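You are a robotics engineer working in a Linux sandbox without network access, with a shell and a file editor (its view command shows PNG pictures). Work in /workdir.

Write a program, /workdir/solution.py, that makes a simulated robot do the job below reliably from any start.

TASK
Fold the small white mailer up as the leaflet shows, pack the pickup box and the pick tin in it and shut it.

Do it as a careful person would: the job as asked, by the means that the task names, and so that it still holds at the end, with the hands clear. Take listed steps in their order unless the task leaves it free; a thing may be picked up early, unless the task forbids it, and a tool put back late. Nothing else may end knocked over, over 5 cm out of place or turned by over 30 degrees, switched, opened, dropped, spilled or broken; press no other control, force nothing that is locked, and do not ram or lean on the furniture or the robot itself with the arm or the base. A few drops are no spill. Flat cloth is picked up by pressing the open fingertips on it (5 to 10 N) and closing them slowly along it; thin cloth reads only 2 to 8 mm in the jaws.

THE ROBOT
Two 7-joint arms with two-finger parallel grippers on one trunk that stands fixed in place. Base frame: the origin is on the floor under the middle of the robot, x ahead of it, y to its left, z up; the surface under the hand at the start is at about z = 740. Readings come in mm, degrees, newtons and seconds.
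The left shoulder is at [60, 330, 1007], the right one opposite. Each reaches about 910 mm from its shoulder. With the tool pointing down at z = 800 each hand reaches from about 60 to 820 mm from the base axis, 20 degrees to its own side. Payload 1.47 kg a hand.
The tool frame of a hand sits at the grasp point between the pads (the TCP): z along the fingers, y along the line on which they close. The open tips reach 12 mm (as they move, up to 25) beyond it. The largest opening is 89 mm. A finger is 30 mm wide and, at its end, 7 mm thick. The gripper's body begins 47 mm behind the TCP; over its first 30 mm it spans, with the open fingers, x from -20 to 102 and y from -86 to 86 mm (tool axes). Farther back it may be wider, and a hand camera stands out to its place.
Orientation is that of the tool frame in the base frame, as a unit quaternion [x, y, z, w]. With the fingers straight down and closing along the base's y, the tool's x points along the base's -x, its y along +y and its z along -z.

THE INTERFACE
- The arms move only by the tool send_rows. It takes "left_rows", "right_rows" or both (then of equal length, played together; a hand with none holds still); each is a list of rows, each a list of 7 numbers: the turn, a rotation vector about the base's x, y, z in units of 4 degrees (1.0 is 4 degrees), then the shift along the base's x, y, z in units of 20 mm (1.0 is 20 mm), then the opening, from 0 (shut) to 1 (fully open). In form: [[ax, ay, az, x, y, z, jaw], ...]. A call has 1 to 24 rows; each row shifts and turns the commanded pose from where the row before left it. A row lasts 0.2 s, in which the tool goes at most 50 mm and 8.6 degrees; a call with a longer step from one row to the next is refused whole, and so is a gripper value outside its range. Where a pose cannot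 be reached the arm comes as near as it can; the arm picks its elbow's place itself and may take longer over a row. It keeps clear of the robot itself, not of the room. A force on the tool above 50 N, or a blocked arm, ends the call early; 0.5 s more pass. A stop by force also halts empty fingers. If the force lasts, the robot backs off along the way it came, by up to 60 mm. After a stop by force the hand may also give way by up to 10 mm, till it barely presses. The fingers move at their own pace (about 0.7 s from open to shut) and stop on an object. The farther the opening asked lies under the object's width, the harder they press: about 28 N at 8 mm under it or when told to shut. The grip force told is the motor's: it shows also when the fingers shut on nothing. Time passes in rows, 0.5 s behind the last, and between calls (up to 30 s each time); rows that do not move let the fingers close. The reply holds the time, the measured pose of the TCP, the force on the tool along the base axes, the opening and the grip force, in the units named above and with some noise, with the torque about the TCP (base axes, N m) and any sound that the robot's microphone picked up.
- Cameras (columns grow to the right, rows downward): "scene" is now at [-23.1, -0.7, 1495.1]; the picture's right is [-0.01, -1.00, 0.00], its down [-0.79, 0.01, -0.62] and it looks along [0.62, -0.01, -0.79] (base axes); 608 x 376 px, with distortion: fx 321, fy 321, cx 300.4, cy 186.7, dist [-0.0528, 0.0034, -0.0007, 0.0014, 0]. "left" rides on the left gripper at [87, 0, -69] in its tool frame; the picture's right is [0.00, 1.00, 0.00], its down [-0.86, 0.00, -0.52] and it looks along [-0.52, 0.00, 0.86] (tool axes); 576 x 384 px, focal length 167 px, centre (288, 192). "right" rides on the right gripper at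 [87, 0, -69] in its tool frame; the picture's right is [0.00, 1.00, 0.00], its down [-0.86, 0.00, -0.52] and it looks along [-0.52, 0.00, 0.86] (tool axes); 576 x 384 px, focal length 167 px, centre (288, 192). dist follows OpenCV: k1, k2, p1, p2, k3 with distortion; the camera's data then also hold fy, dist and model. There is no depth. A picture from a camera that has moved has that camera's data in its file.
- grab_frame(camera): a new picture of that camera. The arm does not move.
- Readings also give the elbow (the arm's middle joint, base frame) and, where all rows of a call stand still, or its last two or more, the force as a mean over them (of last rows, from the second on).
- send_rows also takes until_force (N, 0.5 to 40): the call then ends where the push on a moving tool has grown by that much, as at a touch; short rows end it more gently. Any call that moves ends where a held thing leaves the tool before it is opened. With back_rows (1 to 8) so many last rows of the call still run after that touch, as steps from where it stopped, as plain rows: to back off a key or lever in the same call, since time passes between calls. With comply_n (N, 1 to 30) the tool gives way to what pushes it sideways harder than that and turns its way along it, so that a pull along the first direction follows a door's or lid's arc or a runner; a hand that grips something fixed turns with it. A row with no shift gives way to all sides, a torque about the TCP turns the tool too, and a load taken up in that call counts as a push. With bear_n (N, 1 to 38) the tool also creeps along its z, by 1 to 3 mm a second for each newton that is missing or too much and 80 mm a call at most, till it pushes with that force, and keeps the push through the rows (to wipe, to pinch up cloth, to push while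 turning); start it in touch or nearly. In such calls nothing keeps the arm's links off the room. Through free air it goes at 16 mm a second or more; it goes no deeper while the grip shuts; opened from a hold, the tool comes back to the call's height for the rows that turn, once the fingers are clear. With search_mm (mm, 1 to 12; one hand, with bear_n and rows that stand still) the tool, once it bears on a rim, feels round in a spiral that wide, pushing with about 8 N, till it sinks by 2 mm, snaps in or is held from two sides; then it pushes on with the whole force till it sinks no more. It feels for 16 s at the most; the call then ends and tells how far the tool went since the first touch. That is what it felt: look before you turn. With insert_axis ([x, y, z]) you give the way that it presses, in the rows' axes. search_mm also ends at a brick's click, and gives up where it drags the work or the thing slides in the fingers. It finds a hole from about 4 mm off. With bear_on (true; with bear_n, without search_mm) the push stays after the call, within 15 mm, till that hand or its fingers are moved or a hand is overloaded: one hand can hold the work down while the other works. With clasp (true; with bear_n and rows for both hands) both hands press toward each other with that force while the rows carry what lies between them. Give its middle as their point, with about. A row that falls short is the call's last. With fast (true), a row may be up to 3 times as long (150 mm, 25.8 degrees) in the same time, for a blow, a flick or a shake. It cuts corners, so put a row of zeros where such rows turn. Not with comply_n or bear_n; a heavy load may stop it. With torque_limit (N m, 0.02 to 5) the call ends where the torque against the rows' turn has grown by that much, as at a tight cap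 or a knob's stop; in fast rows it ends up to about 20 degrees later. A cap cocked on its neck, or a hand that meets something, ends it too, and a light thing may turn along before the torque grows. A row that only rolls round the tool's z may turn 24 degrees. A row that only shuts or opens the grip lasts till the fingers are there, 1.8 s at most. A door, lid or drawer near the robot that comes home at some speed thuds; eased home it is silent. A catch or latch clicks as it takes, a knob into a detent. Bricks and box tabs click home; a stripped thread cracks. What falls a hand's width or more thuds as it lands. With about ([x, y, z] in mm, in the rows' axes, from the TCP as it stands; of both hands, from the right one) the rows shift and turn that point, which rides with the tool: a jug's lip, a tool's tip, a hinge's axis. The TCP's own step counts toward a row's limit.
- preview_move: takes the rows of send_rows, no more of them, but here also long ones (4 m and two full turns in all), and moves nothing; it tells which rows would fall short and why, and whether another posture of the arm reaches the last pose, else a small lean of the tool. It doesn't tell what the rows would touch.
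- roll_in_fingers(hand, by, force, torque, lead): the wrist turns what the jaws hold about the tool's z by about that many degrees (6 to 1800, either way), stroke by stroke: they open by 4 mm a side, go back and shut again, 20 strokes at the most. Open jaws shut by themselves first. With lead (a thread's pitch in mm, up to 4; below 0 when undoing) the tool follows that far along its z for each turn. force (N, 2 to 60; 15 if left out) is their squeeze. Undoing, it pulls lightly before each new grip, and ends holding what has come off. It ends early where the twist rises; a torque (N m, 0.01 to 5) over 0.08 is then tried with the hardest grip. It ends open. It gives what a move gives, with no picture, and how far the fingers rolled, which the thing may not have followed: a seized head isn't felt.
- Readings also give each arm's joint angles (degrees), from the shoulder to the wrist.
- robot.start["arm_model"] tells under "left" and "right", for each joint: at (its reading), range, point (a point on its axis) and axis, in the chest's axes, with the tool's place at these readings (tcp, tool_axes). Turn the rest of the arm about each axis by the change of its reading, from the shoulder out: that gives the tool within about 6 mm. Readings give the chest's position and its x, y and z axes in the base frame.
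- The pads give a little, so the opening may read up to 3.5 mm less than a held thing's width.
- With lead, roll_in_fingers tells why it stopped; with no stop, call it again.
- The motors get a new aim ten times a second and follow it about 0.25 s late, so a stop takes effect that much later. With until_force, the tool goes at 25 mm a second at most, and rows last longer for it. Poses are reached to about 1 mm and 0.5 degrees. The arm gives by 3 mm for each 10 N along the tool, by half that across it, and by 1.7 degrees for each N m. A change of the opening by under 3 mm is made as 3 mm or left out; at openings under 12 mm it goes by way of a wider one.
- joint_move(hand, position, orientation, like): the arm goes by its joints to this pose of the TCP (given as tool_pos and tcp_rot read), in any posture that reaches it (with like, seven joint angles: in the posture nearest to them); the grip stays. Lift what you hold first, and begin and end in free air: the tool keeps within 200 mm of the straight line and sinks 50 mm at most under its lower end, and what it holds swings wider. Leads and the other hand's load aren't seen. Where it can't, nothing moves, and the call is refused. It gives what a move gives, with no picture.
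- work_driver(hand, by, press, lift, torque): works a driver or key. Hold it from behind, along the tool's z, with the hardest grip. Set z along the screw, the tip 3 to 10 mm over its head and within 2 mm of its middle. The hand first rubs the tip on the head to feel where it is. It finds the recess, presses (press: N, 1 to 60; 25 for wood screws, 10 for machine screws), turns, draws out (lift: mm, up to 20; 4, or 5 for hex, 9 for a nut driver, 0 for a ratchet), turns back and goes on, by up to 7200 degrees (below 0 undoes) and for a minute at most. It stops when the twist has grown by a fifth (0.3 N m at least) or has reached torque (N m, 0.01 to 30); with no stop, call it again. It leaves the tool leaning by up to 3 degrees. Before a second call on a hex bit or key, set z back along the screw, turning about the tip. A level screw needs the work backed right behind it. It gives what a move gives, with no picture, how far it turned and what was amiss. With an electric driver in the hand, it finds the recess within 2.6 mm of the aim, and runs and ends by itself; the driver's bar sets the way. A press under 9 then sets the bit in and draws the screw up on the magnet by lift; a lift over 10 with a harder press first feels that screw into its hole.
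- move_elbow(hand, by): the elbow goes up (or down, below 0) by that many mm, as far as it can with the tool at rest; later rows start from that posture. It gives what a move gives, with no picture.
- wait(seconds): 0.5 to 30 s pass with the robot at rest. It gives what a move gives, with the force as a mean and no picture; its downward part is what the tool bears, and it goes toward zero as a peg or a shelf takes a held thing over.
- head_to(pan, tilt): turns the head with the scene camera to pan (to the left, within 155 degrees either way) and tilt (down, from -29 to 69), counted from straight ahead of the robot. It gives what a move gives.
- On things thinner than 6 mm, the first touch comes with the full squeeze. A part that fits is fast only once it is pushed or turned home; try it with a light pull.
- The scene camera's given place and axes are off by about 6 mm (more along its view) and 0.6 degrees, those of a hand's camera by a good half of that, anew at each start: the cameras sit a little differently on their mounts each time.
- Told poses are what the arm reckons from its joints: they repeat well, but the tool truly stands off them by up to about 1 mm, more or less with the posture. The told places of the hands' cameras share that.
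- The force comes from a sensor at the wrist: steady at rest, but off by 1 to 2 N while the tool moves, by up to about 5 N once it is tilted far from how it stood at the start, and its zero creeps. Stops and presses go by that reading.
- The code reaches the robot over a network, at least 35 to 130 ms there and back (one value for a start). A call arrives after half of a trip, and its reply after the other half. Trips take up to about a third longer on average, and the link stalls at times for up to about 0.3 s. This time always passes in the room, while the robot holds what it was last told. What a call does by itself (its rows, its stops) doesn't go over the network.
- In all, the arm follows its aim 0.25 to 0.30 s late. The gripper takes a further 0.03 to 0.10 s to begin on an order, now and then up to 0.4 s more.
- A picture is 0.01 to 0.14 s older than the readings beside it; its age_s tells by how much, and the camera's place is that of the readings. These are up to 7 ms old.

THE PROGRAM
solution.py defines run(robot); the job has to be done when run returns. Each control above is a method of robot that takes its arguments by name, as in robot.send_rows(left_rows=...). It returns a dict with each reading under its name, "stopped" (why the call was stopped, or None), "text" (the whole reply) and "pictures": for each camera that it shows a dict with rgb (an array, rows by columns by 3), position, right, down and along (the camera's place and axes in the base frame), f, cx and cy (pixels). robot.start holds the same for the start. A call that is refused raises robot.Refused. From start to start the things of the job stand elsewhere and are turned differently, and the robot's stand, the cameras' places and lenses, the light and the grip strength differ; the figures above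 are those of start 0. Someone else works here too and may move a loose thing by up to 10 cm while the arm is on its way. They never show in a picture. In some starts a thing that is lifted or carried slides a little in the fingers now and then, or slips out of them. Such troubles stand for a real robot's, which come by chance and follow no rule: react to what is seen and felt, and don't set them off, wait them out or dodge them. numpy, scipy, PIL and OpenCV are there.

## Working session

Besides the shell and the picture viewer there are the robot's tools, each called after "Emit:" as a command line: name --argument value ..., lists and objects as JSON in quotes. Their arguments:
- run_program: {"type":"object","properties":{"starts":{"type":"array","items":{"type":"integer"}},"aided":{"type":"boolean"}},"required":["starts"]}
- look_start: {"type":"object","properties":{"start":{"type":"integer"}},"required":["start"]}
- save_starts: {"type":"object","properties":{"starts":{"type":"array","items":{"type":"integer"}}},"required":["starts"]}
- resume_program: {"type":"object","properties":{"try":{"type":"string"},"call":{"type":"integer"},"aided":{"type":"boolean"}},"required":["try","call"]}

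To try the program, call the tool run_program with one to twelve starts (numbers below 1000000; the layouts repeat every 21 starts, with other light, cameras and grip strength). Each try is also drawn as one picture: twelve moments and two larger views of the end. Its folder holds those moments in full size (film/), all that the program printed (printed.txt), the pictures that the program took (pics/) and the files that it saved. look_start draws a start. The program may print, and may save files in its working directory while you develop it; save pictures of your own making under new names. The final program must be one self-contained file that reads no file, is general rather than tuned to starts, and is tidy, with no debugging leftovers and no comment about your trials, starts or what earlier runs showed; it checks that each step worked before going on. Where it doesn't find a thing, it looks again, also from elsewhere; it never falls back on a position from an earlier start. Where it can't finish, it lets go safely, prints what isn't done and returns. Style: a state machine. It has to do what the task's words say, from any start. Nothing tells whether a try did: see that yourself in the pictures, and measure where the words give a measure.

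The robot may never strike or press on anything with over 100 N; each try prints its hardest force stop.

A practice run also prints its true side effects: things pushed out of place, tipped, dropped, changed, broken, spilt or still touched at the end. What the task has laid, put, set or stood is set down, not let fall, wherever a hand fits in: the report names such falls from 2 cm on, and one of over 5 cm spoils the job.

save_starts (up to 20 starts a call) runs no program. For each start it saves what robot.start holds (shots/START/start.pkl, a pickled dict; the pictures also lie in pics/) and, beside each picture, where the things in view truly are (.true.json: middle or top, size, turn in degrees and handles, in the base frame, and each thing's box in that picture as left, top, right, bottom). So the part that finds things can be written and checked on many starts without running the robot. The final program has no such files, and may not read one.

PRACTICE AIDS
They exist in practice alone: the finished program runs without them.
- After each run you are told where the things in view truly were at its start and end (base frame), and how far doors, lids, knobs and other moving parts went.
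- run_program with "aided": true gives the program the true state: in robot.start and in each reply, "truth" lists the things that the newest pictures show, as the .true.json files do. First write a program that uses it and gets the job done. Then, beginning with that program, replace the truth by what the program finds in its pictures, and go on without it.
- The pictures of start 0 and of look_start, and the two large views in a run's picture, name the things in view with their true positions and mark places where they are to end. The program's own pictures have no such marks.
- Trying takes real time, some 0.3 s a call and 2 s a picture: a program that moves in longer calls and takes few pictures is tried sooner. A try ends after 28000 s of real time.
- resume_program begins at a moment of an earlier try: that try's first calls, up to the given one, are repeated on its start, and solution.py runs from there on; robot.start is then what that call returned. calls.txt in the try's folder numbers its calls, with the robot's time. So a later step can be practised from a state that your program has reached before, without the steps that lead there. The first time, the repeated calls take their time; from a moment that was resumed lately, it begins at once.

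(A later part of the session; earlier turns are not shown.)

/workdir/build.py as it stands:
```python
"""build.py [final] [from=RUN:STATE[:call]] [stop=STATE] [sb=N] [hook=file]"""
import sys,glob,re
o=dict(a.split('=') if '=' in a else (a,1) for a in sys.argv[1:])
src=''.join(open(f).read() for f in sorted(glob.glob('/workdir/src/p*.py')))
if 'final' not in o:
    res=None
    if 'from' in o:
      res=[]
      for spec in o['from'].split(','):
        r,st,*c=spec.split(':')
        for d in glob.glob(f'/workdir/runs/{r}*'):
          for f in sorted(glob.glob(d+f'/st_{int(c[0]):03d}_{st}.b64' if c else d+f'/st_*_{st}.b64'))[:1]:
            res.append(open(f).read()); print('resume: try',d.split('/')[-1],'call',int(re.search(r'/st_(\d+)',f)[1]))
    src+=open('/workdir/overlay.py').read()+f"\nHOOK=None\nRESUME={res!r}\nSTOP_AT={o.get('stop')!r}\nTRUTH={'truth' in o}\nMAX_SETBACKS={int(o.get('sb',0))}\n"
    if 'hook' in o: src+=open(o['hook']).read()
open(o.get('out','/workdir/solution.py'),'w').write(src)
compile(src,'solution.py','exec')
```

```bash
cd /workdir && cat overlay.py && cat fr.py
```

```text
# ================================================================ DEVELOPMENT OVERLAY
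import base64, pickle, sys, traceback, zlib
np.set_printoptions(precision=1, suppress=True, linewidth=250)
SHORT = {'front wall': 'F', 'back wall': 'B', 'lid': 'L', 'tuck flap': 'T'}
for _s in ('left', 'right'):
    for _n, _k in (('front ear', 'fe'), ('back ear', 'be'), ('lid wing', 'w'), ('outer wall', 'o'), ('wall top', 't'), ('inner wall', 'i')):
        SHORT[f'{_s} {_n}'] = _s[0] + _k


def f3(v):
    return ','.join('%.1f' % x for x in v)


class Proxy:
    def __init__(self, robot, start, n):
        self.r, self.start, self.n, self.Refused = robot, start, n, robot.Refused
        self.T, self.A, self.job, self.fresh, self.t = {}, {}, None, set(), 0
        self.note(start)

    def log(self, *a):
        with open('log.txt', 'a') as f:
            print(*a, file=f)

    def note(self, r):
        out = []
        self.t = r.get('time_s', self.t)
        if r.get('truth'):
            self.fresh = set()
        for t in r.get('truth') or []:
            name = t['name'].replace('small white mailer ', '')
            self.fresh.add(name)
            if 'now' in t:
                k = SHORT.get(name, name)
                if abs(self.A.get(k, 0) - t['now']) > 0.7:
                    out.append('%s=%.0f' % (k, t['now']))
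                    self.A[k] = t['now']
            elif name in ('small white mailer', 'pickup box', 'pick tin'):
                v = vec(*t['centre'], wrap(t['yaw'] + 90 * (name[0] == 's')), t.get('tilt', 0))
                if name not in self.T or np.abs(v - self.T[name]).max() > 0.5:
                    out.append('%s@%s' % ({'s': 'M'}.get(name[0], name[-3:]), ','.join('%.0f' % x for x in v)))
                self.T[name] = v
        return ' '.join(out)

    def true_place(self, name='small white mailer'):
        v = self.T.get(name)
        return None if v is None else Place(v[0], v[1], v[3])

    def __getattr__(self, name):
        def call(**kw):
            where = [f'{f.name}:{f.lineno}' for f in traceback.extract_stack()[:-1] if f.name in Job.__dict__ and f.name not in ('run', 'step', 'view')]
            try:
                r = getattr(self.r, name)(**kw)
            except self.Refused as e:
                self.log('REFUSED', name, where, e)
                self.n += 1
                raise
            self.n += 1
            tr = self.note(r)
            o = [self.n, '%.1f' % self.t, '>'.join(where[-2:]), kw.get('camera') or {'send_rows': ''}.get(name, name)]
            if name != 'grab_frame' and self.job:
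                fr = self.job.arms.frame
                for h in ('left', 'right'):
                    if f'{h}_rows' in kw or kw.get('hand') == h or np.linalg.norm(r[h + '_contact_force']) > 4:
                        R = Rotation.from_quat(r[h + '_tcp_rot']).as_matrix()
                        o.append('|%s %s F%s w%.1f' % (h[0].upper() if f'{h}_rows' in kw else h[0], f3(fr.to_local(r[h + '_tool_pos'] + TIP * R[:, 2])),
                                                       f3(np.array(r[h + '_contact_force']) @ fr.axes), r[h + '_width']))
                extra = [l for l in r['text'].split('\n') if not l.startswith(('time_s', 'left_', 'right_', 'chest', 'stops so far', 'head pan', 'left joints', 'right joints'))]
                if extra:
                    tr += ' >> ' + ' | '.join(extra).replace('; the commanded pose is now the measured one', '')[:170]
            self.log(*o, '#', tr)
            with open('rec.pkl', 'ab') as f:
                pickle.dump((self.n, name, kw, {k: v for k, v in r.items() if k != 'pictures'}), f)
            if name == 'grab_frame' and self.job:
                with open('frames.pkl', 'ab') as f:
                    j = self.job
                    pickle.dump(dict(n=self.n, camera=kw['camera'], pic=r['pictures'][kw['camera']], mounts=dict(j.mounts), edge=j.edge,
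                                     mailer=j.mailer and tuple(j.mailer), folds=dict(j.folds), loose=set(j.loose), T=dict(self.T), A=dict(self.A),
                                     fresh=set(self.fresh), where=where), f)
            return r
        return call


def plain(v):
    if isinstance(v, Place): return ('@P', tuple(map(float, v)))
    if isinstance(v, Item): return ('@I', v.name)
    if isinstance(v, State): return ('@S', v.name)
    if isinstance(v, (Layout, Chart)): return ('@O', type(v).__name__, plain({k: x for k, x in v.__dict__.items() if k not in ('x', 'y', 'points', 'free')}))
    if isinstance(v, Counter): return ('@C', [(plain(k), x) for k, x in v.items()])
    if isinstance(v, dict): return ('@D', [(plain(k), plain(x)) for k, x in v.items()])
    if isinstance(v, np.ndarray): return ('@A', v.tolist(), str(v.dtype))
    if isinstance(v, (list, tuple, set)): return ('@' + type(v).__name__, [plain(x) for x in v])
    if isinstance(v, np.generic): return v.item()
    return v


def rich(v):
    if not isinstance(v, tuple): return v
    k = v[0]
    if k == '@P': return Place(*v[1])
    if k == '@I': return BOX if v[1] == BOX.name else TIN
    if k == '@S': return State[v[1]]
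    if k == '@C': return Counter({rich(a): b for a, b in v[1]})
    if k == '@D': return {rich(a): rich(b) for a, b in v[1]}
    if k == '@A': return np.array(v[1], v[2])
    if k == '@O':
        o = object.__new__(globals()[v[1]])
        o.__dict__.update(rich(v[2]))
        if v[1] == 'Layout':
            o.chart = Chart((o.edge + 15, o.edge + 520), (-680, 680), 4)
            o.free = cv2.distanceTransform(1 - o.taken, cv2.DIST_L2, 5) * o.chart.cell
        return o
    return {'@list': list, '@tuple': tuple, '@set': set}[k](rich(x) for x in v[1])


class DevJob(Job):
    def step(self):
        P = self.robot
        d = dict(n=P.n, A=P.A, T=P.T, start={k: v for k, v in P.start.items() if k not in ('pictures', 'truth')},
                 job={k: v for k, v in self.__dict__.items() if k not in ('robot', 'arms')},
                 arms={k: v for k, v in self.arms.__dict__.items() if k not in ('robot', 'chains', 'reply')},
                 reply={k: v for k, v in self.arms.reply.items() if k not in ('pictures', 'truth')})
        with open('st_%03d_%s.b64' % (P.n, self.state.name), 'w') as f:
            f.write(base64.b64encode(zlib.compress(pickle.dumps(plain(d)))).decode())
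        P.log('=====', self.state.name, 'after call', P.n, ' '.join('%s=%.0f' % kv for kv in P.A.items() if abs(kv[1]) > 1))
        if self.state.name == STOP_AT or sum(self.setbacks.values()) > MAX_SETBACKS:
            print('stop before', self.state.name, 'call', P.n, 't', P.t, ' '.join('%s=%.0f' % kv for kv in P.A.items() if abs(kv[1]) > 1))
            raise SystemExit
        try:
            if HOOK: HOOK(self)
            return super().step()
        except (Setback, P.Refused) as e:
            P.log('!!!!! SETBACK', e)
            print('call', P.n, end=' ')
            raise

    def locate(self, *a, **k):
        old = self.mailer
        P = self.robot
        try:
            r = super().locate(*a, **k)
        except Setback:
            if not TRUTH: raise
            P.log('   locate FAILED')
            r = [self.view(NAME[h]) for h in a]
        t = P.true_place()
        if t:
            e = lambda p: f3([*t.to_local(vec(p.x, p.y, TABLE))[:2], wrap(p.yaw - t.yaw)])
            P.log('   locate: err', e(self.mailer), 'before', e(old), '' if 'small white mailer' in P.fresh else '(stale)')
            if TRUTH and (t.distance(self.mailer) > 3 or abs(wrap(t.yaw - self.mailer.yaw)) > 1.5):
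                self.mailer = self.arms.frame = t
                P.log('   locate REPLACED')
        return r


_fit = fit


def fit(views, faces, tint, place, *a, **k):
    r = _fit(views, faces, tint, place, *a, **k)
    with open('log.txt', 'a') as f:
        print('   fit', [v.camera for v in views], len(faces), f3(r[0]), 'share %.2f' % r[1], file=f)
    return r


def run(robot):
    if RESUME:
        ds = [rich(pickle.loads(zlib.decompress(base64.b64decode(r)))) for r in RESUME]
        d = min(ds, key=lambda d: sum(np.abs(np.subtract(d['reply'][k], robot.start[k])).sum() for k in ('left_tool_pos', 'right_tool_pos')))
        P = Proxy(robot, d['start'], d['n'])
        P.A, P.T = d['A'], d['T']
        job = DevJob(P)
        job.__dict__.update(d['job'])
        job.arms.__dict__.update(d['arms'])
        job.arms.reply = d['reply']
    else:
        P = Proxy(robot, robot.start, 0)
        job = DevJob(P)
    P.job = job
    try:
        job.run()
    except SystemExit:
        pass
    print('end t', P.t, 'calls', P.n, ' '.join('%s=%.0f' % kv for kv in P.A.items()))
"""helpers to replay saved frames offline"""
import sys,glob,pickle
exec(''.join(open(f).read() for f in sorted(glob.glob('/workdir/src/p*.py'))))
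np.set_printoptions(precision=1,suppress=True,linewidth=200)
def frames(run):
    out={}
    for d in sorted(glob.glob(f'/workdir/runs/{run}'+('' if 'start' in run else '*'))):
        f=open(d+'/frames.pkl','rb')
        while True:
            try: r=pickle.load(f); out[r['n']]=r
            except EOFError: break
        return out
def view(r): return View(r['camera'],r['pic'],dict(r['mounts']),r['edge'])
def true(r,name='small white mailer'):
    v=r['T'][name]; return Place(v[0],v[1],v[3])
def draw(v,faces,tint,place,sc=2,crop=None,span=3,flip=True):
    im=cv2.resize(v.picture['rgb'][...,::-1],None,fx=sc,fy=sc,interpolation=cv2.INTER_CUBIC)
    pts,n=v.outline(faces,place)
    px=v.project(place.to_base(pts)) if len(pts) else np.zeros((0,2))
    f=v.edges(px,n,tint,span) if len(pts) else []
    for p,k,e in zip(px,n,f):
        q=tuple(((p+.5)*sc).astype(int))
        cv2.circle(im,q,1,(255,0,0) if np.isinf(e) else (0,0,255) if np.isnan(e) else (0,255,0) if abs(e)<1.3 else (0,255,255),-1)
    if crop:
        c=((v.project(place.to_base(vec(0,0,8))[None])[0])*sc).astype(int); im=cv2.copyMakeBorder(im,*[2000]*4,0)
        im=im[c[1]+2000-crop:c[1]+2000+crop,c[0]+2000-crop:c[0]+2000+crop]
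    return im[::-1,::-1].copy() if flip and v.camera!='scene' else im
def grid(ims,cols,path='/workdir/v/a.png'):
    h=max(i.shape[0] for i in ims); w=max(i.shape[1] for i in ims)
    ims=[cv2.copyMakeBorder(i,0,h-i.shape[0],0,w-i.shape[1],0) for i in ims]
    while len(ims)%cols: ims.append(np.zeros_like(ims[0]))
    cv2.imwrite(path,np.vstack([np.hstack(ims[i:i+cols]) for i in range(0,len(ims),cols)]))
def recs(run):
    f=open(sorted(glob.glob(f'/workdir/runs/{run}'+('' if 'start' in run else '*')))[0]+'/rec.pkl','rb'); out={}
    while True:
        try: r=pickle.load(f); out[r[0]]=r[1:]
        except EOFError: return out
```

```bash
cd /workdir && python3 build.py sb=0
```

```text
(no output)
```

Emit:
run_program --starts '[3,1]' --aided true

```text
start 3: the program ran to its end; ended at 78 s after 51 calls; force stops 0; side effects: none; picture: runs/060_start3/film.png
truly, at the start (base frame, mm): small white mailer middle [604.0, -25.0, 741.0], turned -84.0 degrees; pickup box middle [601.0, 291.0, 749.0], turned -113.0 degrees; small white mailer inside top [608.0, -24.0, 743.0], turned -84.0 degrees; pick tin middle [610.0, -289.0, 748.0], turned 17.0 degrees; small white mailer right front ear middle [534.0, -141.0, 741.0], turned to -0.0 degrees (shut 90.0, open 0.0); small white mailer right inner wall middle [623.0, -207.0, 741.0], turned to 0.0 degrees (shut 90.0, open 0.0); small white mailer right wall top middle [620.0, -175.0, 741.0], turned to 0.0 degrees (shut 90.0, open 0.0); small white mailer right outer wall middle [616.0, -142.0, 741.0], turned to -0.0 degrees (shut 90.0, open 0.0); small white mailer front wall middle [521.0, -33.0, 741.0], turned to 0.0 degrees (shut 90.0, open 0.0); small white mailer left front ear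 middle [511.0, 75.0, 741.0], turned to -0.0 degrees (shut 90.0, open 0.0); small white mailer right back ear middle [697.0, -124.0, 741.0], turned to 0.0 degrees (shut 90.0, open 0.0); small white mailer left inner wall middle [585.0, 158.0, 741.0], turned to 0.0 degrees (shut 90.0, open 0.0); small white mailer left wall top middle [588.0, 125.0, 741.0], turned to 0.0 degrees (shut 90.0, open 0.0); small white mailer left outer wall middle [591.0, 93.0, 741.0], turned to -0.0 degrees (shut 90.0, open 0.0); small white mailer back wall middle [687.0, -16.0, 741.0], turned to -0.0 degrees (shut 90.0, open 0.0); lamp jewel middle [498.0, -180.0, 585.0], turned -90.0 degrees
truly, at the end (base frame, mm): small white mailer middle [506.0, 76.0, 742.0], turned -169.0 degrees; pickup box middle [601.0, 291.0, 749.0], turned -113.0 degrees; small white mailer inside top [506.0, 72.0, 743.0], turned -169.0 degrees; pick tin middle [610.0, -289.0, 748.0], turned 17.0 degrees; small white mailer right lid wing middle [439.0, -106.0, 742.0], turned to 0.0 degrees (shut 90.0, open 0.0); small white mailer tuck flap middle [550.0, -164.0, 742.0], turned to -0.1 degrees (shut 90.0, open 0.0); small white mailer lid middle [536.0, -87.0, 742.0], turned to 0.0 degrees (shut 90.0, open 0.0); small white mailer right back ear middle [414.0, -25.0, 742.0], turned to 0.9 degrees (shut 90.0, open 0.0); small white mailer front wall middle [490.0, 157.0, 742.0], turned to 0.1 degrees (shut 90.0, open 0.0); small white mailer back wall middle [521.0, -7.0, 742.0], turned to -0.0 degrees (shut 90.0, open 0.0); small white mailer right front ear middle [384.0, 136.0, 742.0], turned to 0.0 degrees (shut 90.0, open 0.0); small white mailer left front ear middle [597.0, 176.0, 742.0], turned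 to 0.5 degrees (shut 90.0, open 0.0); small white mailer left lid wing middle [633.0, -69.0, 742.0], turned to 0.1 degrees (shut 90.0, open 0.0); small white mailer right outer wall middle [390.0, 54.0, 741.0], turned to -1.3 degrees (shut 90.0, open 0.0); small white mailer right wall top middle [357.0, 48.0, 740.0], turned to 0.1 degrees (shut 90.0, open 0.0); small white mailer left back ear middle [628.0, 15.0, 742.0], turned to 0.1 degrees (shut 90.0, open 0.0)
truly, parts that move: small white mailer right front ear turns from 90 (shut) to 0 (open) degrees: -0 at the start, -0 to -0 on the way, 0 at the end; small white mailer right inner wall turns from 90 (shut) to 0 (open) degrees: 0 at the start, 0 to 0 on the way, 0 at the end; small white mailer right wall top turns from 90 (shut) to 0 (open) degrees: 0 at the start, 0 to 0.1 on the way, 0.1 at the end; small white mailer right outer wall turns from 90 (shut) to 0 (open) degrees: -0 at the start, -1.6 to -0 on the way, -1.3 at the end; small white mailer front wall turns from 90 (shut) to 0 (open) degrees: 0 at the start, 0 to 0.1 on the way, 0.1 at the end; small white mailer left front ear turns from 90 (shut) to 0 (open) degrees: -0 at the start, -0 to 0.5 on the way, 0.5 at the end; small white mailer right back ear turns from 90 (shut) to 0 (open) degrees: 0 at the start, -0.3 to 0.9 on the way, 0.9 at the end; small white mailer left inner wall turns from 90 (shut) to 0 (open) degrees: 0 at the start, 0 to 0 on the way, 0 at the end
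call 45 LIFT_LID: the finger did not find the card's edge
stop before LIFT_LID call 51 t 77.8 ro=-2
end t 77.8 calls 51 ro=-2 rbe=1

start 1: the program ran to its end; ended at 365 s after 196 calls; force stops 0; side effects: pk box left side is still touched; pk box left inner is still touched; pk box front is still touched; picture: runs/060_start1/film.png
truly, at the start (base frame, mm): small white mailer middle [601.0, -127.0, 741.0], turned -80.0 degrees; pickup box middle [706.0, 223.0, 749.0], turned -77.0 degrees; small white mailer inside top [605.0, -126.0, 743.0], turned -80.0 degrees; pick tin middle [650.0, -378.0, 748.0], turned 11.0 degrees; small white mailer left front ear middle [501.0, -34.0, 741.0], turned to -0.0 degrees (shut 90.0, open 0.0); small white mailer right front ear middle [539.0, -248.0, 741.0], turned to -0.0 degrees (shut 90.0, open 0.0); small white mailer front wall middle [519.0, -141.0, 741.0], turned to 0.0 degrees (shut 90.0, open 0.0); small white mailer left inner wall middle [569.0, 54.0, 741.0], turned to 0.0 degrees (shut 90.0, open 0.0); small white mailer left wall top middle [575.0, 22.0, 741.0], turned to 0.0 degrees (shut 90.0, open 0.0); small white mailer left outer wall middle [581.0, -11.0, 741.0], turned to -0.0 degrees (shut 90.0, open 0.0); small white mailer right outer wall middle [622.0, -243.0, 741.0], turned to -0.0 degrees (shut 90.0, open 0.0); small white mailer right wall top middle [627.0, -275.0, 741.0], turned to 0.0 degrees (shut 90.0, open 0.0); small white mailer right inner wall middle [633.0, -307.0, 741.0], turned to 0.0 degrees (shut 90.0, open 0.0); small white mailer left back ear middle [663.0, -6.0, 741.0], turned to 0.0 degrees (shut 90.0, open 0.0)
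truly, at the end (base frame, mm): small white mailer middle [518.0, 332.0, 947.0], turned 77.0 degrees; pickup box middle [706.0, 271.0, 749.0], turned -78.0 degrees; small white mailer inside top [514.0, 333.0, 945.0], turned 77.0 degrees; pick tin middle [650.0, -378.0, 748.0], turned 11.0 degrees; small white mailer left front ear middle [498.0, 262.0, 1012.0], turned to 89.3 degrees (shut 90.0, open 0.0); small white mailer left outer wall middle [476.0, 257.0, 984.0], turned to 89.3 degrees (shut 90.0, open 0.0); small white mailer left inner wall middle [475.0, 272.0, 985.0], turned to 107.9 degrees (shut 90.0, open 0.0); small white mailer left wall top middle [454.0, 269.0, 1003.0], turned to 55.6 degrees (shut 90.0, open 0.0); small white mailer left back ear middle [453.0, 261.0, 958.0], turned to 89.3 degrees (shut 90.0, open 0.0); small white mailer front wall middle [535.0, 342.0, 1010.0], turned to 80.0 degrees (shut 90.0, open 0.0); small white mailer back wall middle [458.0, 341.0, 920.0], turned to 79.9 degrees (shut 90.0, open 0.0); small white mailer left lid wing middle [362.0, 270.0, 964.0], turned to 0.1 degrees (shut 90.0, open 0.0); small white mailer lid middle [384.0, 363.0, 943.0], turned to -18.2 degrees (shut 90.0, open 0.0); small white mailer right front ear middle [541.0, 434.0, 975.0], turned to 62.4 degrees (shut 90.0, open 0.0); small white mailer right back ear middle [490.0, 441.0, 908.0], turned to 30.8 degrees (shut 90.0, open 0.0); small white mailer right outer wall middle [542.0, 446.0, 925.0], turned to 6.9 degrees (shut 90.0, open 0.0)
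truly, parts that move: small white mailer left front ear turns from 90 (shut) to 0 (open) degrees: -0 at the start, -44.7 to 154.8 on the way, 89.3 at the end; small white mailer right front ear turns from 90 (shut) to 0 (open) degrees: -0 at the start, -44.7 to 154.1 on the way, 62.4 at the end; small white mailer front wall turns from 90 (shut) to 0 (open) degrees: 0 at the start, 0 to 152.2 on the way, 80 at the end; small white mailer left inner wall turns from 90 (shut) to 0 (open) degrees: 0 at the start, 0 to 122.9 on the way, 107.9 at the end; small white mailer left wall top turns from 90 (shut) to 0 (open) degrees: 0 at the start, 0 to 72 on the way, 55.6 at the end; small white mailer left outer wall turns from 90 (shut) to 0 (open) degrees: -0 at the start, -0 to 90.5 on the way, 89.3 at the end; small white mailer right outer wall turns from 90 (shut) to 0 (open) degrees: -0 at the start, -0.9 to 21.8 on the way, 6.9 at the end; small white mailer right wall top turns from 90 (shut) to 0 (open) degrees: 0 at the start, 0 to 2.3 on the way, 1.2 at the end
call 190 LEFT_WALL: the fingers did not come to bear on the mailer
stop before LEFT_WALL call 196 t 365.2 rbe=31 ro=7 L=-19 B=80 F=80 lbe=89 rfe=62 lfe=90 li=108 lt=56 lo=89 rt=1
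end t 365.2 calls 196 rbe=31 ro=7 T=-0 L=-19 B=80 F=80 lbe=89 rfe=62 lfe=90 li=108 lt=56 lo=89 rt=1 ri=1
```

```bash
cd /workdir; python3 lg.py 060_start3 LIFT_LID -v | cut -c1-220; python3 lg.py 060_start1 LIFT_LID SQUARE_UP
```

```text
##### 060_start3
===== LIFT_LID after call 24 ro=-2
25 hold_for_back_wall:1183>park:985  |L 0,271,249 F0.0,0,0 #
26 hold_for_back_wall:1183>park:987 joint_move |l 0,270,250 F0,0,0 #
27 hold_for_back_wall:1183>park:985  |R -0,-271,249 F0,0,-0 #
28 hold_for_back_wall:1183>park:987 joint_move |r 0.0,-270,250 F0,0,-0 #
29 lift_lid:1216>hold_for_back_wall:1184  |L -61,60,150 F-0,0,-0 |R 270,-41,171 F-0,0,0.0 #
30 locate:941 left #
31 locate:941 right #
   fit ['left', 'right'] 51 504,76,-80 share 0.77
   locate: err -0.0,-2.6,-0.6 before 1.0,-3.3,-0.7
32 lift_lid:1216>hold_for_back_wall:1187  |L -41,-0,111 F-0,0,-1 #
33 lift_lid:1216>hold_for_back_wall:1188  |L -20,-0,14 F-0,1,-0 #
34 lift_lid:1216>hold_for_back_wall:1188  |L -20,0,5 F3,5,15 # M@507,76,-79,0
35 lift_lid:1216>hold_for_back_wall:1188  |L -20,0,5 F1,6,12 # M@506,76,-79,0
36 lift_lid:1216>hold_for_back_wall:1188  |L -21,0,5 F-0,3,15 #
37 lift_lid:1216>hold_for_back_wall:1188  |L -20,0,5 F-1,4,13 #
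38 lift_lid:1216>hold_for_back_wall:1188  |L -20,0,5 F-1,2,16 #
39 locate:941 right #
   fit ['right'] 51 505,74,-80 share 0.66
   locate: err 2.1,-1.9,-0.6 before 0.2,-1.7,-0.6
40 lift_lid:1218>prise_flap:1199  |l -22,0,5 F-1,2,16 |R 246,-0,7 F-0,0,0.0 w70.0 #
41 lift_lid:1218>prise_flap:1201  |l -22,0,5 F-1,2,16 |R 232,-0,-2 F6,0,-0 w71.2 #
42 lift_lid:1218>prise_flap:1202  |l -23,0,5 F-2,1,16 |R 232,-1,-2 F6,2,1 w71.2 #
43 lift_lid:1218>prise_flap:1202  |l -23,0,5 F-1,1,16 |R 230,-1,-0 F2,1,6 w71.2 #
44 lift_lid:1218>prise_flap:1202  |l -23,0,5 F-1,2,16 |R 225,-1,0 F2,0.0,4 w70.8 #
45 lift_lid:1218>prise_flap:1202  |l -23,0,5 F-1,1,16 |R 221,-1,0 F2,0,3 w70.8 #
!!!!! SETBACK the finger did not find the card's edge
46 let_go:1003  |l -23,0,5 F-1,2,15 |R 230,-2,90 F0,-0,-0 w82.8 #
47 let_go:1003  |L -77,-2,76 F-0,0,-0 w12.0 # M@506,76,742,-79,0
48 let_go:1003>park:985  |R 0,-270,250 F0,0,-0 w82.8 #
49 let_go:1003>park:987  |R 1,-270,250 F0,-0,0 w82.8 #
50 let_go:1003>park:985  |L -0,269,250 F1,0,-0 w12.0 #
51 let_go:1003>park:987 joint_move |l 0,270,250 F0,-0,-0 w12.0 #
===== LIFT_LID after call 51 ro=-2
##### 060_start1
===== LIFT_LID after call 42 rbe=1
   locate: err -0.4,-0.2,-0.4 before 0.5,-0.2,-0.3
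52 lift_lid:1216>hold_for_back_wall:1188  |L -20,0,5 F3,4,15 # M@556,14,-79,0
   locate: err 1.0,-0.0,-0.4 before -0.4,-0.2,-0.4
61 lift_lid:1218>prise_flap:1205  |hF-2,1,17 |R 200,-1,102 F6,-1,2 w71.0 # M@556,14,-80,0 T=7 L=26 B=9
62 lift_lid:1218>prise_flap:1208  |hF-2,2,17 |R 249,0,103 F-0,-0,0 w69.6 # T=0 B=-0 L=5
63 lift_lid:1223  |hF-2,1,17 |R 176,-0,117 F0,-0,-1 w69.9 # M@556,14,742,-80,0 T=4 L=24 B=17
64 lift_lid:1226>pinch:1008  |hF-2,1,17 |R 177,1,118 F2,-0,-0 w3.0 # M@556,14,-80,0 T=2 L=29 B=24
65 lift_lid:1229  |hF-3,0,18 |R 135,1,158 F-2,0,-4 w3.3 # M@556,14,742,-80,1 T=-3 F=2 L=9 B=55
66 lift_lid:1232  |hF-2,1,16 |R 178,0.0,200 F-0,-0,-0 w53.3 # M@556,14,-80,0 T=-0 B=40 L=11
===== BACK_WALL after call 66 rbe=1 L=11 B=40 F=2
68 back_wall:1240>crease:1015  |hF-2,2,16 |R 20,3,31 F12,-8,14 # M@556,15,-79,0 B=139 L=-21 lbe=-8 rbe=-8
69 back_wall:1240>crease:1019  |hF-2,2,15 |R 17,3,28 F13,-10,20 # M@557,15,-79,0 B=145 L=-32 lbe=-22 rbe=-22
70 back_wall:1240>crease:1019  |hF-3,2,16 |R 15,4,25 F12,-10,24 # B=150 L=-40 lbe=-36 rbe=-36
71 back_wall:1240>crease:1021  |hF-3,1,17 |R 119,0,41 F-0,-0,-0 # L=-16 B=75 rbe=-18 lbe=-18
72 back_wall:1242  |L -135,-0,70 F0,0,-0 |R 221,1,271 F1,-0,-0 # M@555,16,-79,0
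===== LIFT_FRONT after call 72 rbe=-18 L=-16 B=75 F=2 lbe=-18
   locate: err -1.2,-1.7,-0.6 before 3.2,0.6,-0.4
79 lift_front:1269>pinch:1008  |R 143,2,165 F-0,-0,0 w3.0 # M@556,16,742,-80,0 B=73
80 lift_front:1270  |R 208,2,108 F-0,-0,0 w3.0 # M@556,12,759,-79,19 L=-18 B=66 lbe=-8
81 lift_front:1271  |L -80,-27,60 F0,1,-0 w50.3 # M@556,13,759,-79,19
82 lift_front:1272>pinch:1008  |L -80,-27,60 F-0,0,0 w3.0 # M@556,12,764,-79,23 F=0 L=-17 B=69
83 lift_front:1273  |R 221,2,271 F-0,-0,0 w50.0 # M@555,12,764,-79,23
84 lift_front:1276  |L -72,-27,37 F1,1,0 w3.0 # M@553,16,742,-79,0 F=62 B=68 L=-16
85 lift_front:1277  |L -111,-28,109 F1,0,-0 w40.0 # M@553,16,-79,0 F=56
===== FRONT_WALL after call 85 rbe=-18 L=-16 B=68 F=56 lbe=-8
86 look_along_the_middle:1247>park:985  |L 1,270,251 F0,-1,-0 w40.0 # lbe=-13
   locate: err -1.1,-1.3,-0.7 before -0.9,0.3,-0.6
   locate: err -1.9,-0.8,-0.9 before -1.1,-1.3,-0.7
99 front_wall:1287  |L -104,-50,21 F0,1,0.0 |hF5,1,22 # M@553,17,-80,0
100 front_wall:1288>crease:1015  |L -18,-49,28 F-10,-5,13 |hF5,2,22 # M@553,17,-79,0 F=144 rfe=-19 lfe=-19
101 front_wall:1288>crease:1019  |L -14,-48,23 F-11,-6,15 |hF5,2,21 # rfe=-45 F=152 lfe=-45
102 front_wall:1288>crease:1021  |L -120,-49,41 F1,0,0 |hF5,1,22 # F=79 rfe=-25 lfe=-25
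103 front_wall:1290  |L -110,-49,101 F0,0,-0 w40.0 |R 10,29,271 F-0,-0,0 # M@551,17,-79,0
===== SQUARE_UP after call 103 rbe=-18 L=-16 B=68 F=79 lbe=-13 rfe=-25 lfe=-25
```

```bash
cd /workdir && python3 lg.py 060_start1 LEFT_WALL
```

```text
##### 060_start1
===== LEFT_WALL after call 152 rbe=80 L=-16 B=66 F=73 lbe=76 rfe=79 lfe=78
   locate: err -0.6,-0.6,0.1 before -2.1,0.3,-0.2
160 raise_side_wall:1356>grip_front_wall:1297  |R -53,-42,21 F-1,0,0 w3.0 # M@536,1,742,0,0 F=90
   locate: err -1.1,-0.0,-0.4 before -0.6,0.4,0.1
163 left_wall:1400>raise_side_wall:1363  |L 1,202,13 F0,-0,-0 |R -54,-46,29 F-1,1,1 w3.0 # M@535,-2,755,-1,9 ro=9
164 left_wall:1400>raise_side_wall:1365  |L 1,79,94 F0,2,-0 |R -52,-43,22 F-0,-0,4 w3.3 # M@538,-1,742,-1,0 li=12 lt=26 lo=90 lfe=90 lbe=92 ro=1
165 left_wall:1400>raise_side_wall:1367  |L 0,70,93 F1,0,1 |hF-1,-0,4 # M@536,0,742,0,0 li=11 lt=29
167 left_wall:1400>raise_side_wall:1371  |L 1,78,80 F0,1,1 w50.3 |hF-1,0,5 # M@536,-1,742,-1,0 li=12 lt=47 lbe=95
168 left_wall:1406>leave_front_wall:1305  |R -54,-66,86 F-0,0,0 w30.0 # M@536,-4,-1,0 li=11 lt=50 ro=-0
169 left_wall:1407  |R -0,-150,150 F-0,0,-0 w88.4 # M@536,-6,-1,0 lt=51 F=88
   locate: err -0.3,-0.8,0.5 before -1.2,7.0,0.6
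171 left_wall:1409  |R 4,-85,43 F-1,-0,7 w88.4 # li=10 rbe=82 rfe=79 lbe=92 F=92
172 left_wall:1410  |R -1,-85,47 F-1,0,7 w52.2 # lt=52 rfe=78 rbe=80 lbe=90
173 left_wall:1412>roll_inner_wall:1376  |L 0,76,16 F0,-1,-0 w28.5 |hF0,0,6 # M@537,-8,0,0 li=87 lo=88 lt=72 rfe=79 rbe=81 B=91
174 left_wall:1412>roll_inner_wall:1379  |L -0,83,17 F0,-1,-0 w14.4 # M@536,-6,0,0 li=107 lo=90 lt=66 rfe=77 rbe=80 F=91 >> stopped in row 5 (left hand): the held thing left the tool
175 left_wall:1412>roll_inner_wall:1379  |L -0,84,17 F0,0,-1 w13.7 |R -1,-85,46 F-1,0,8 w52.5 # M@536,-6,742,0,0 li=109 rbe=78
176 left_wall:1412>roll_inner_wall:1382  |L 0,85,19 F0,2,-2 w9.2 |hF-1,-0,8 # M@536,-7,743,0,1 li=114 ro=1
177 left_wall:1412>roll_inner_wall:1385  |L -2,86,16 F5,-3,8 w9.6 |hF-1,1,7 # M@535,-6,0,0
180 left_wall:1412>roll_inner_wall:1385  |L -4,86,11 F4,-1,12 w9.6 |hF-1,1,7 # li=113 rbe=78
181 left_wall:1412>roll_inner_wall:1385  |L -6,86,5 F6,-5,13 w9.6 |hF-1,0,8 # li=113 lt=67
182 left_wall:1412>roll_inner_wall:1386  |L -7,86,5 F2,1,3 w9.6 |hF-1,1,7 # M@534,-6,0,0 rfe=76
183 left_wall:1412>roll_inner_wall:1387  |L -7,86,6 F0,-1,1 w14.1 |hF-1,1,7 # M@534,-6,1,0 li=111 lt=66
184 left_wall:1412>roll_inner_wall:1388  |L -1,81,94 F0,0,-6 w24.8 |hF-1,-0,6 # M@537,12,782,0,25 lo=89 li=110 lt=50 lfe=89 lbe=89 rfe=68 rbe=70 ro=22 rt=2 ri=1 F=84
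185 left_wall:1412>roll_inner_wall:1390  |L -0,83,71 F1,3,-4 w20.7 |hF-1,-2,6 # M@537,5,768,0,18 li=123 lo=90 rfe=70 rbe=72 ro=18 rt=1
186 left_wall:1412>roll_inner_wall:1390  |L -7,85,49 F3,1,-4 w15.9 |hF-1,-1,7 # M@532,0,757,1,10 li=119 lt=60 lfe=90 rfe=73 rbe=75 ro=10 B=85
187 left_wall:1412>roll_inner_wall:1390  |L -13,86,38 F4,1,-4 w12.9 |hF-2,-1,7 # M@527,-2,751,2,6 li=117 lt=62 rbe=72 rfe=71 ro=8
188 left_wall:1412>roll_inner_wall:1390  |L -20,88,27 F4,1,-4 w10.0 |hF-3,-1,7 # M@522,-3,745,2,2 li=116 lt=64 rbe=61 rfe=68
189 left_wall:1412>roll_inner_wall:1390  |L -23,89,21 F5,1,2 w10.0 |hF-2,-0,6 # M@519,-3,742,2,0 li=114 lt=65 rbe=55 rfe=66 F=86
190 left_wall:1412>roll_inner_wall:1390  |L -23,89,21 F7,-0,9 w10.0 |hF-2,-0,6 # M@518,-3,2,0 li=113 lt=67 rbe=50
!!!!! SETBACK the fingers did not come to bear on the mailer
191 let_go:1003  |hF2,2,12 |R -3,-87,133 F-0,0,0 w63.6 # M@513,-4,742,0,0 B=82 L=-19 rbe=31 rfe=62
192 let_go:1003  |L -26,88,111 F0,-0,-1 w21.8 # M@480,11,809,-13,50 lo=89 li=108 lt=56 F=80 B=80 ro=7
193 let_go:1003>park:985  |R 0,-270,248 F-1,0,0 w63.6 # M@480,11,808,-13,50
194 let_go:1003>park:987 joint_move |hF-1,0,0 # M@479,11,808,-13,50
195 let_go:1003>park:985  |L 0,269,250 F0,-0,-1 w21.8 # M@514,190,949,32,50
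196 let_go:1003>park:987 joint_move |hF0,-0,-1 # M@518,333,947,167,52
===== LEFT_WALL after call 196 rbe=31 ro=7 L=-19 B=80 F=80 lbe=89 rfe=62 lfe=90 li=108 lt=56 lo=89 rt=1
```

```bash
cd /workdir; grep -n "^4[0-5] " runs/060_start3/log.txt | cut -c1-260
```

```text
55:40 59.2 lift_lid:1218>prise_flap:1199  |l -22.4,0.3,5.0 F-1.2,1.6,15.7 w0.0 |R 245.6,-0.4,7.2 F-0.1,0.2,0.0 w70.0 # 
56:41 61.4 lift_lid:1218>prise_flap:1201  |l -22.4,0.3,5.0 F-1.0,1.5,15.7 w0.0 |R 232.5,-0.2,-1.5 F6.0,0.4,-0.2 w71.2 # 
57:42 62.1 lift_lid:1218>prise_flap:1202  |l -22.6,0.2,5.1 F-1.6,1.4,15.9 w0.0 |R 232.5,-0.7,-2.0 F5.6,1.9,1.4 w71.2 # 
58:43 62.9 lift_lid:1218>prise_flap:1202  |l -22.6,0.2,5.1 F-1.4,1.4,16.2 w0.0 |R 229.8,-0.9,-0.4 F2.2,1.0,6.5 w71.2 # 
59:44 63.9 lift_lid:1218>prise_flap:1202  |l -22.6,0.2,5.1 F-1.2,1.7,15.8 w0.0 |R 225.4,-1.0,0.1 F2.1,0.0,3.7 w70.8 # 
60:45 64.9 lift_lid:1218>prise_flap:1202  |l -22.6,0.2,5.1 F-1.2,1.3,16.0 w0.0 |R 220.9,-1.3,0.4 F1.8,0.5,2.7 w70.8 # 
```

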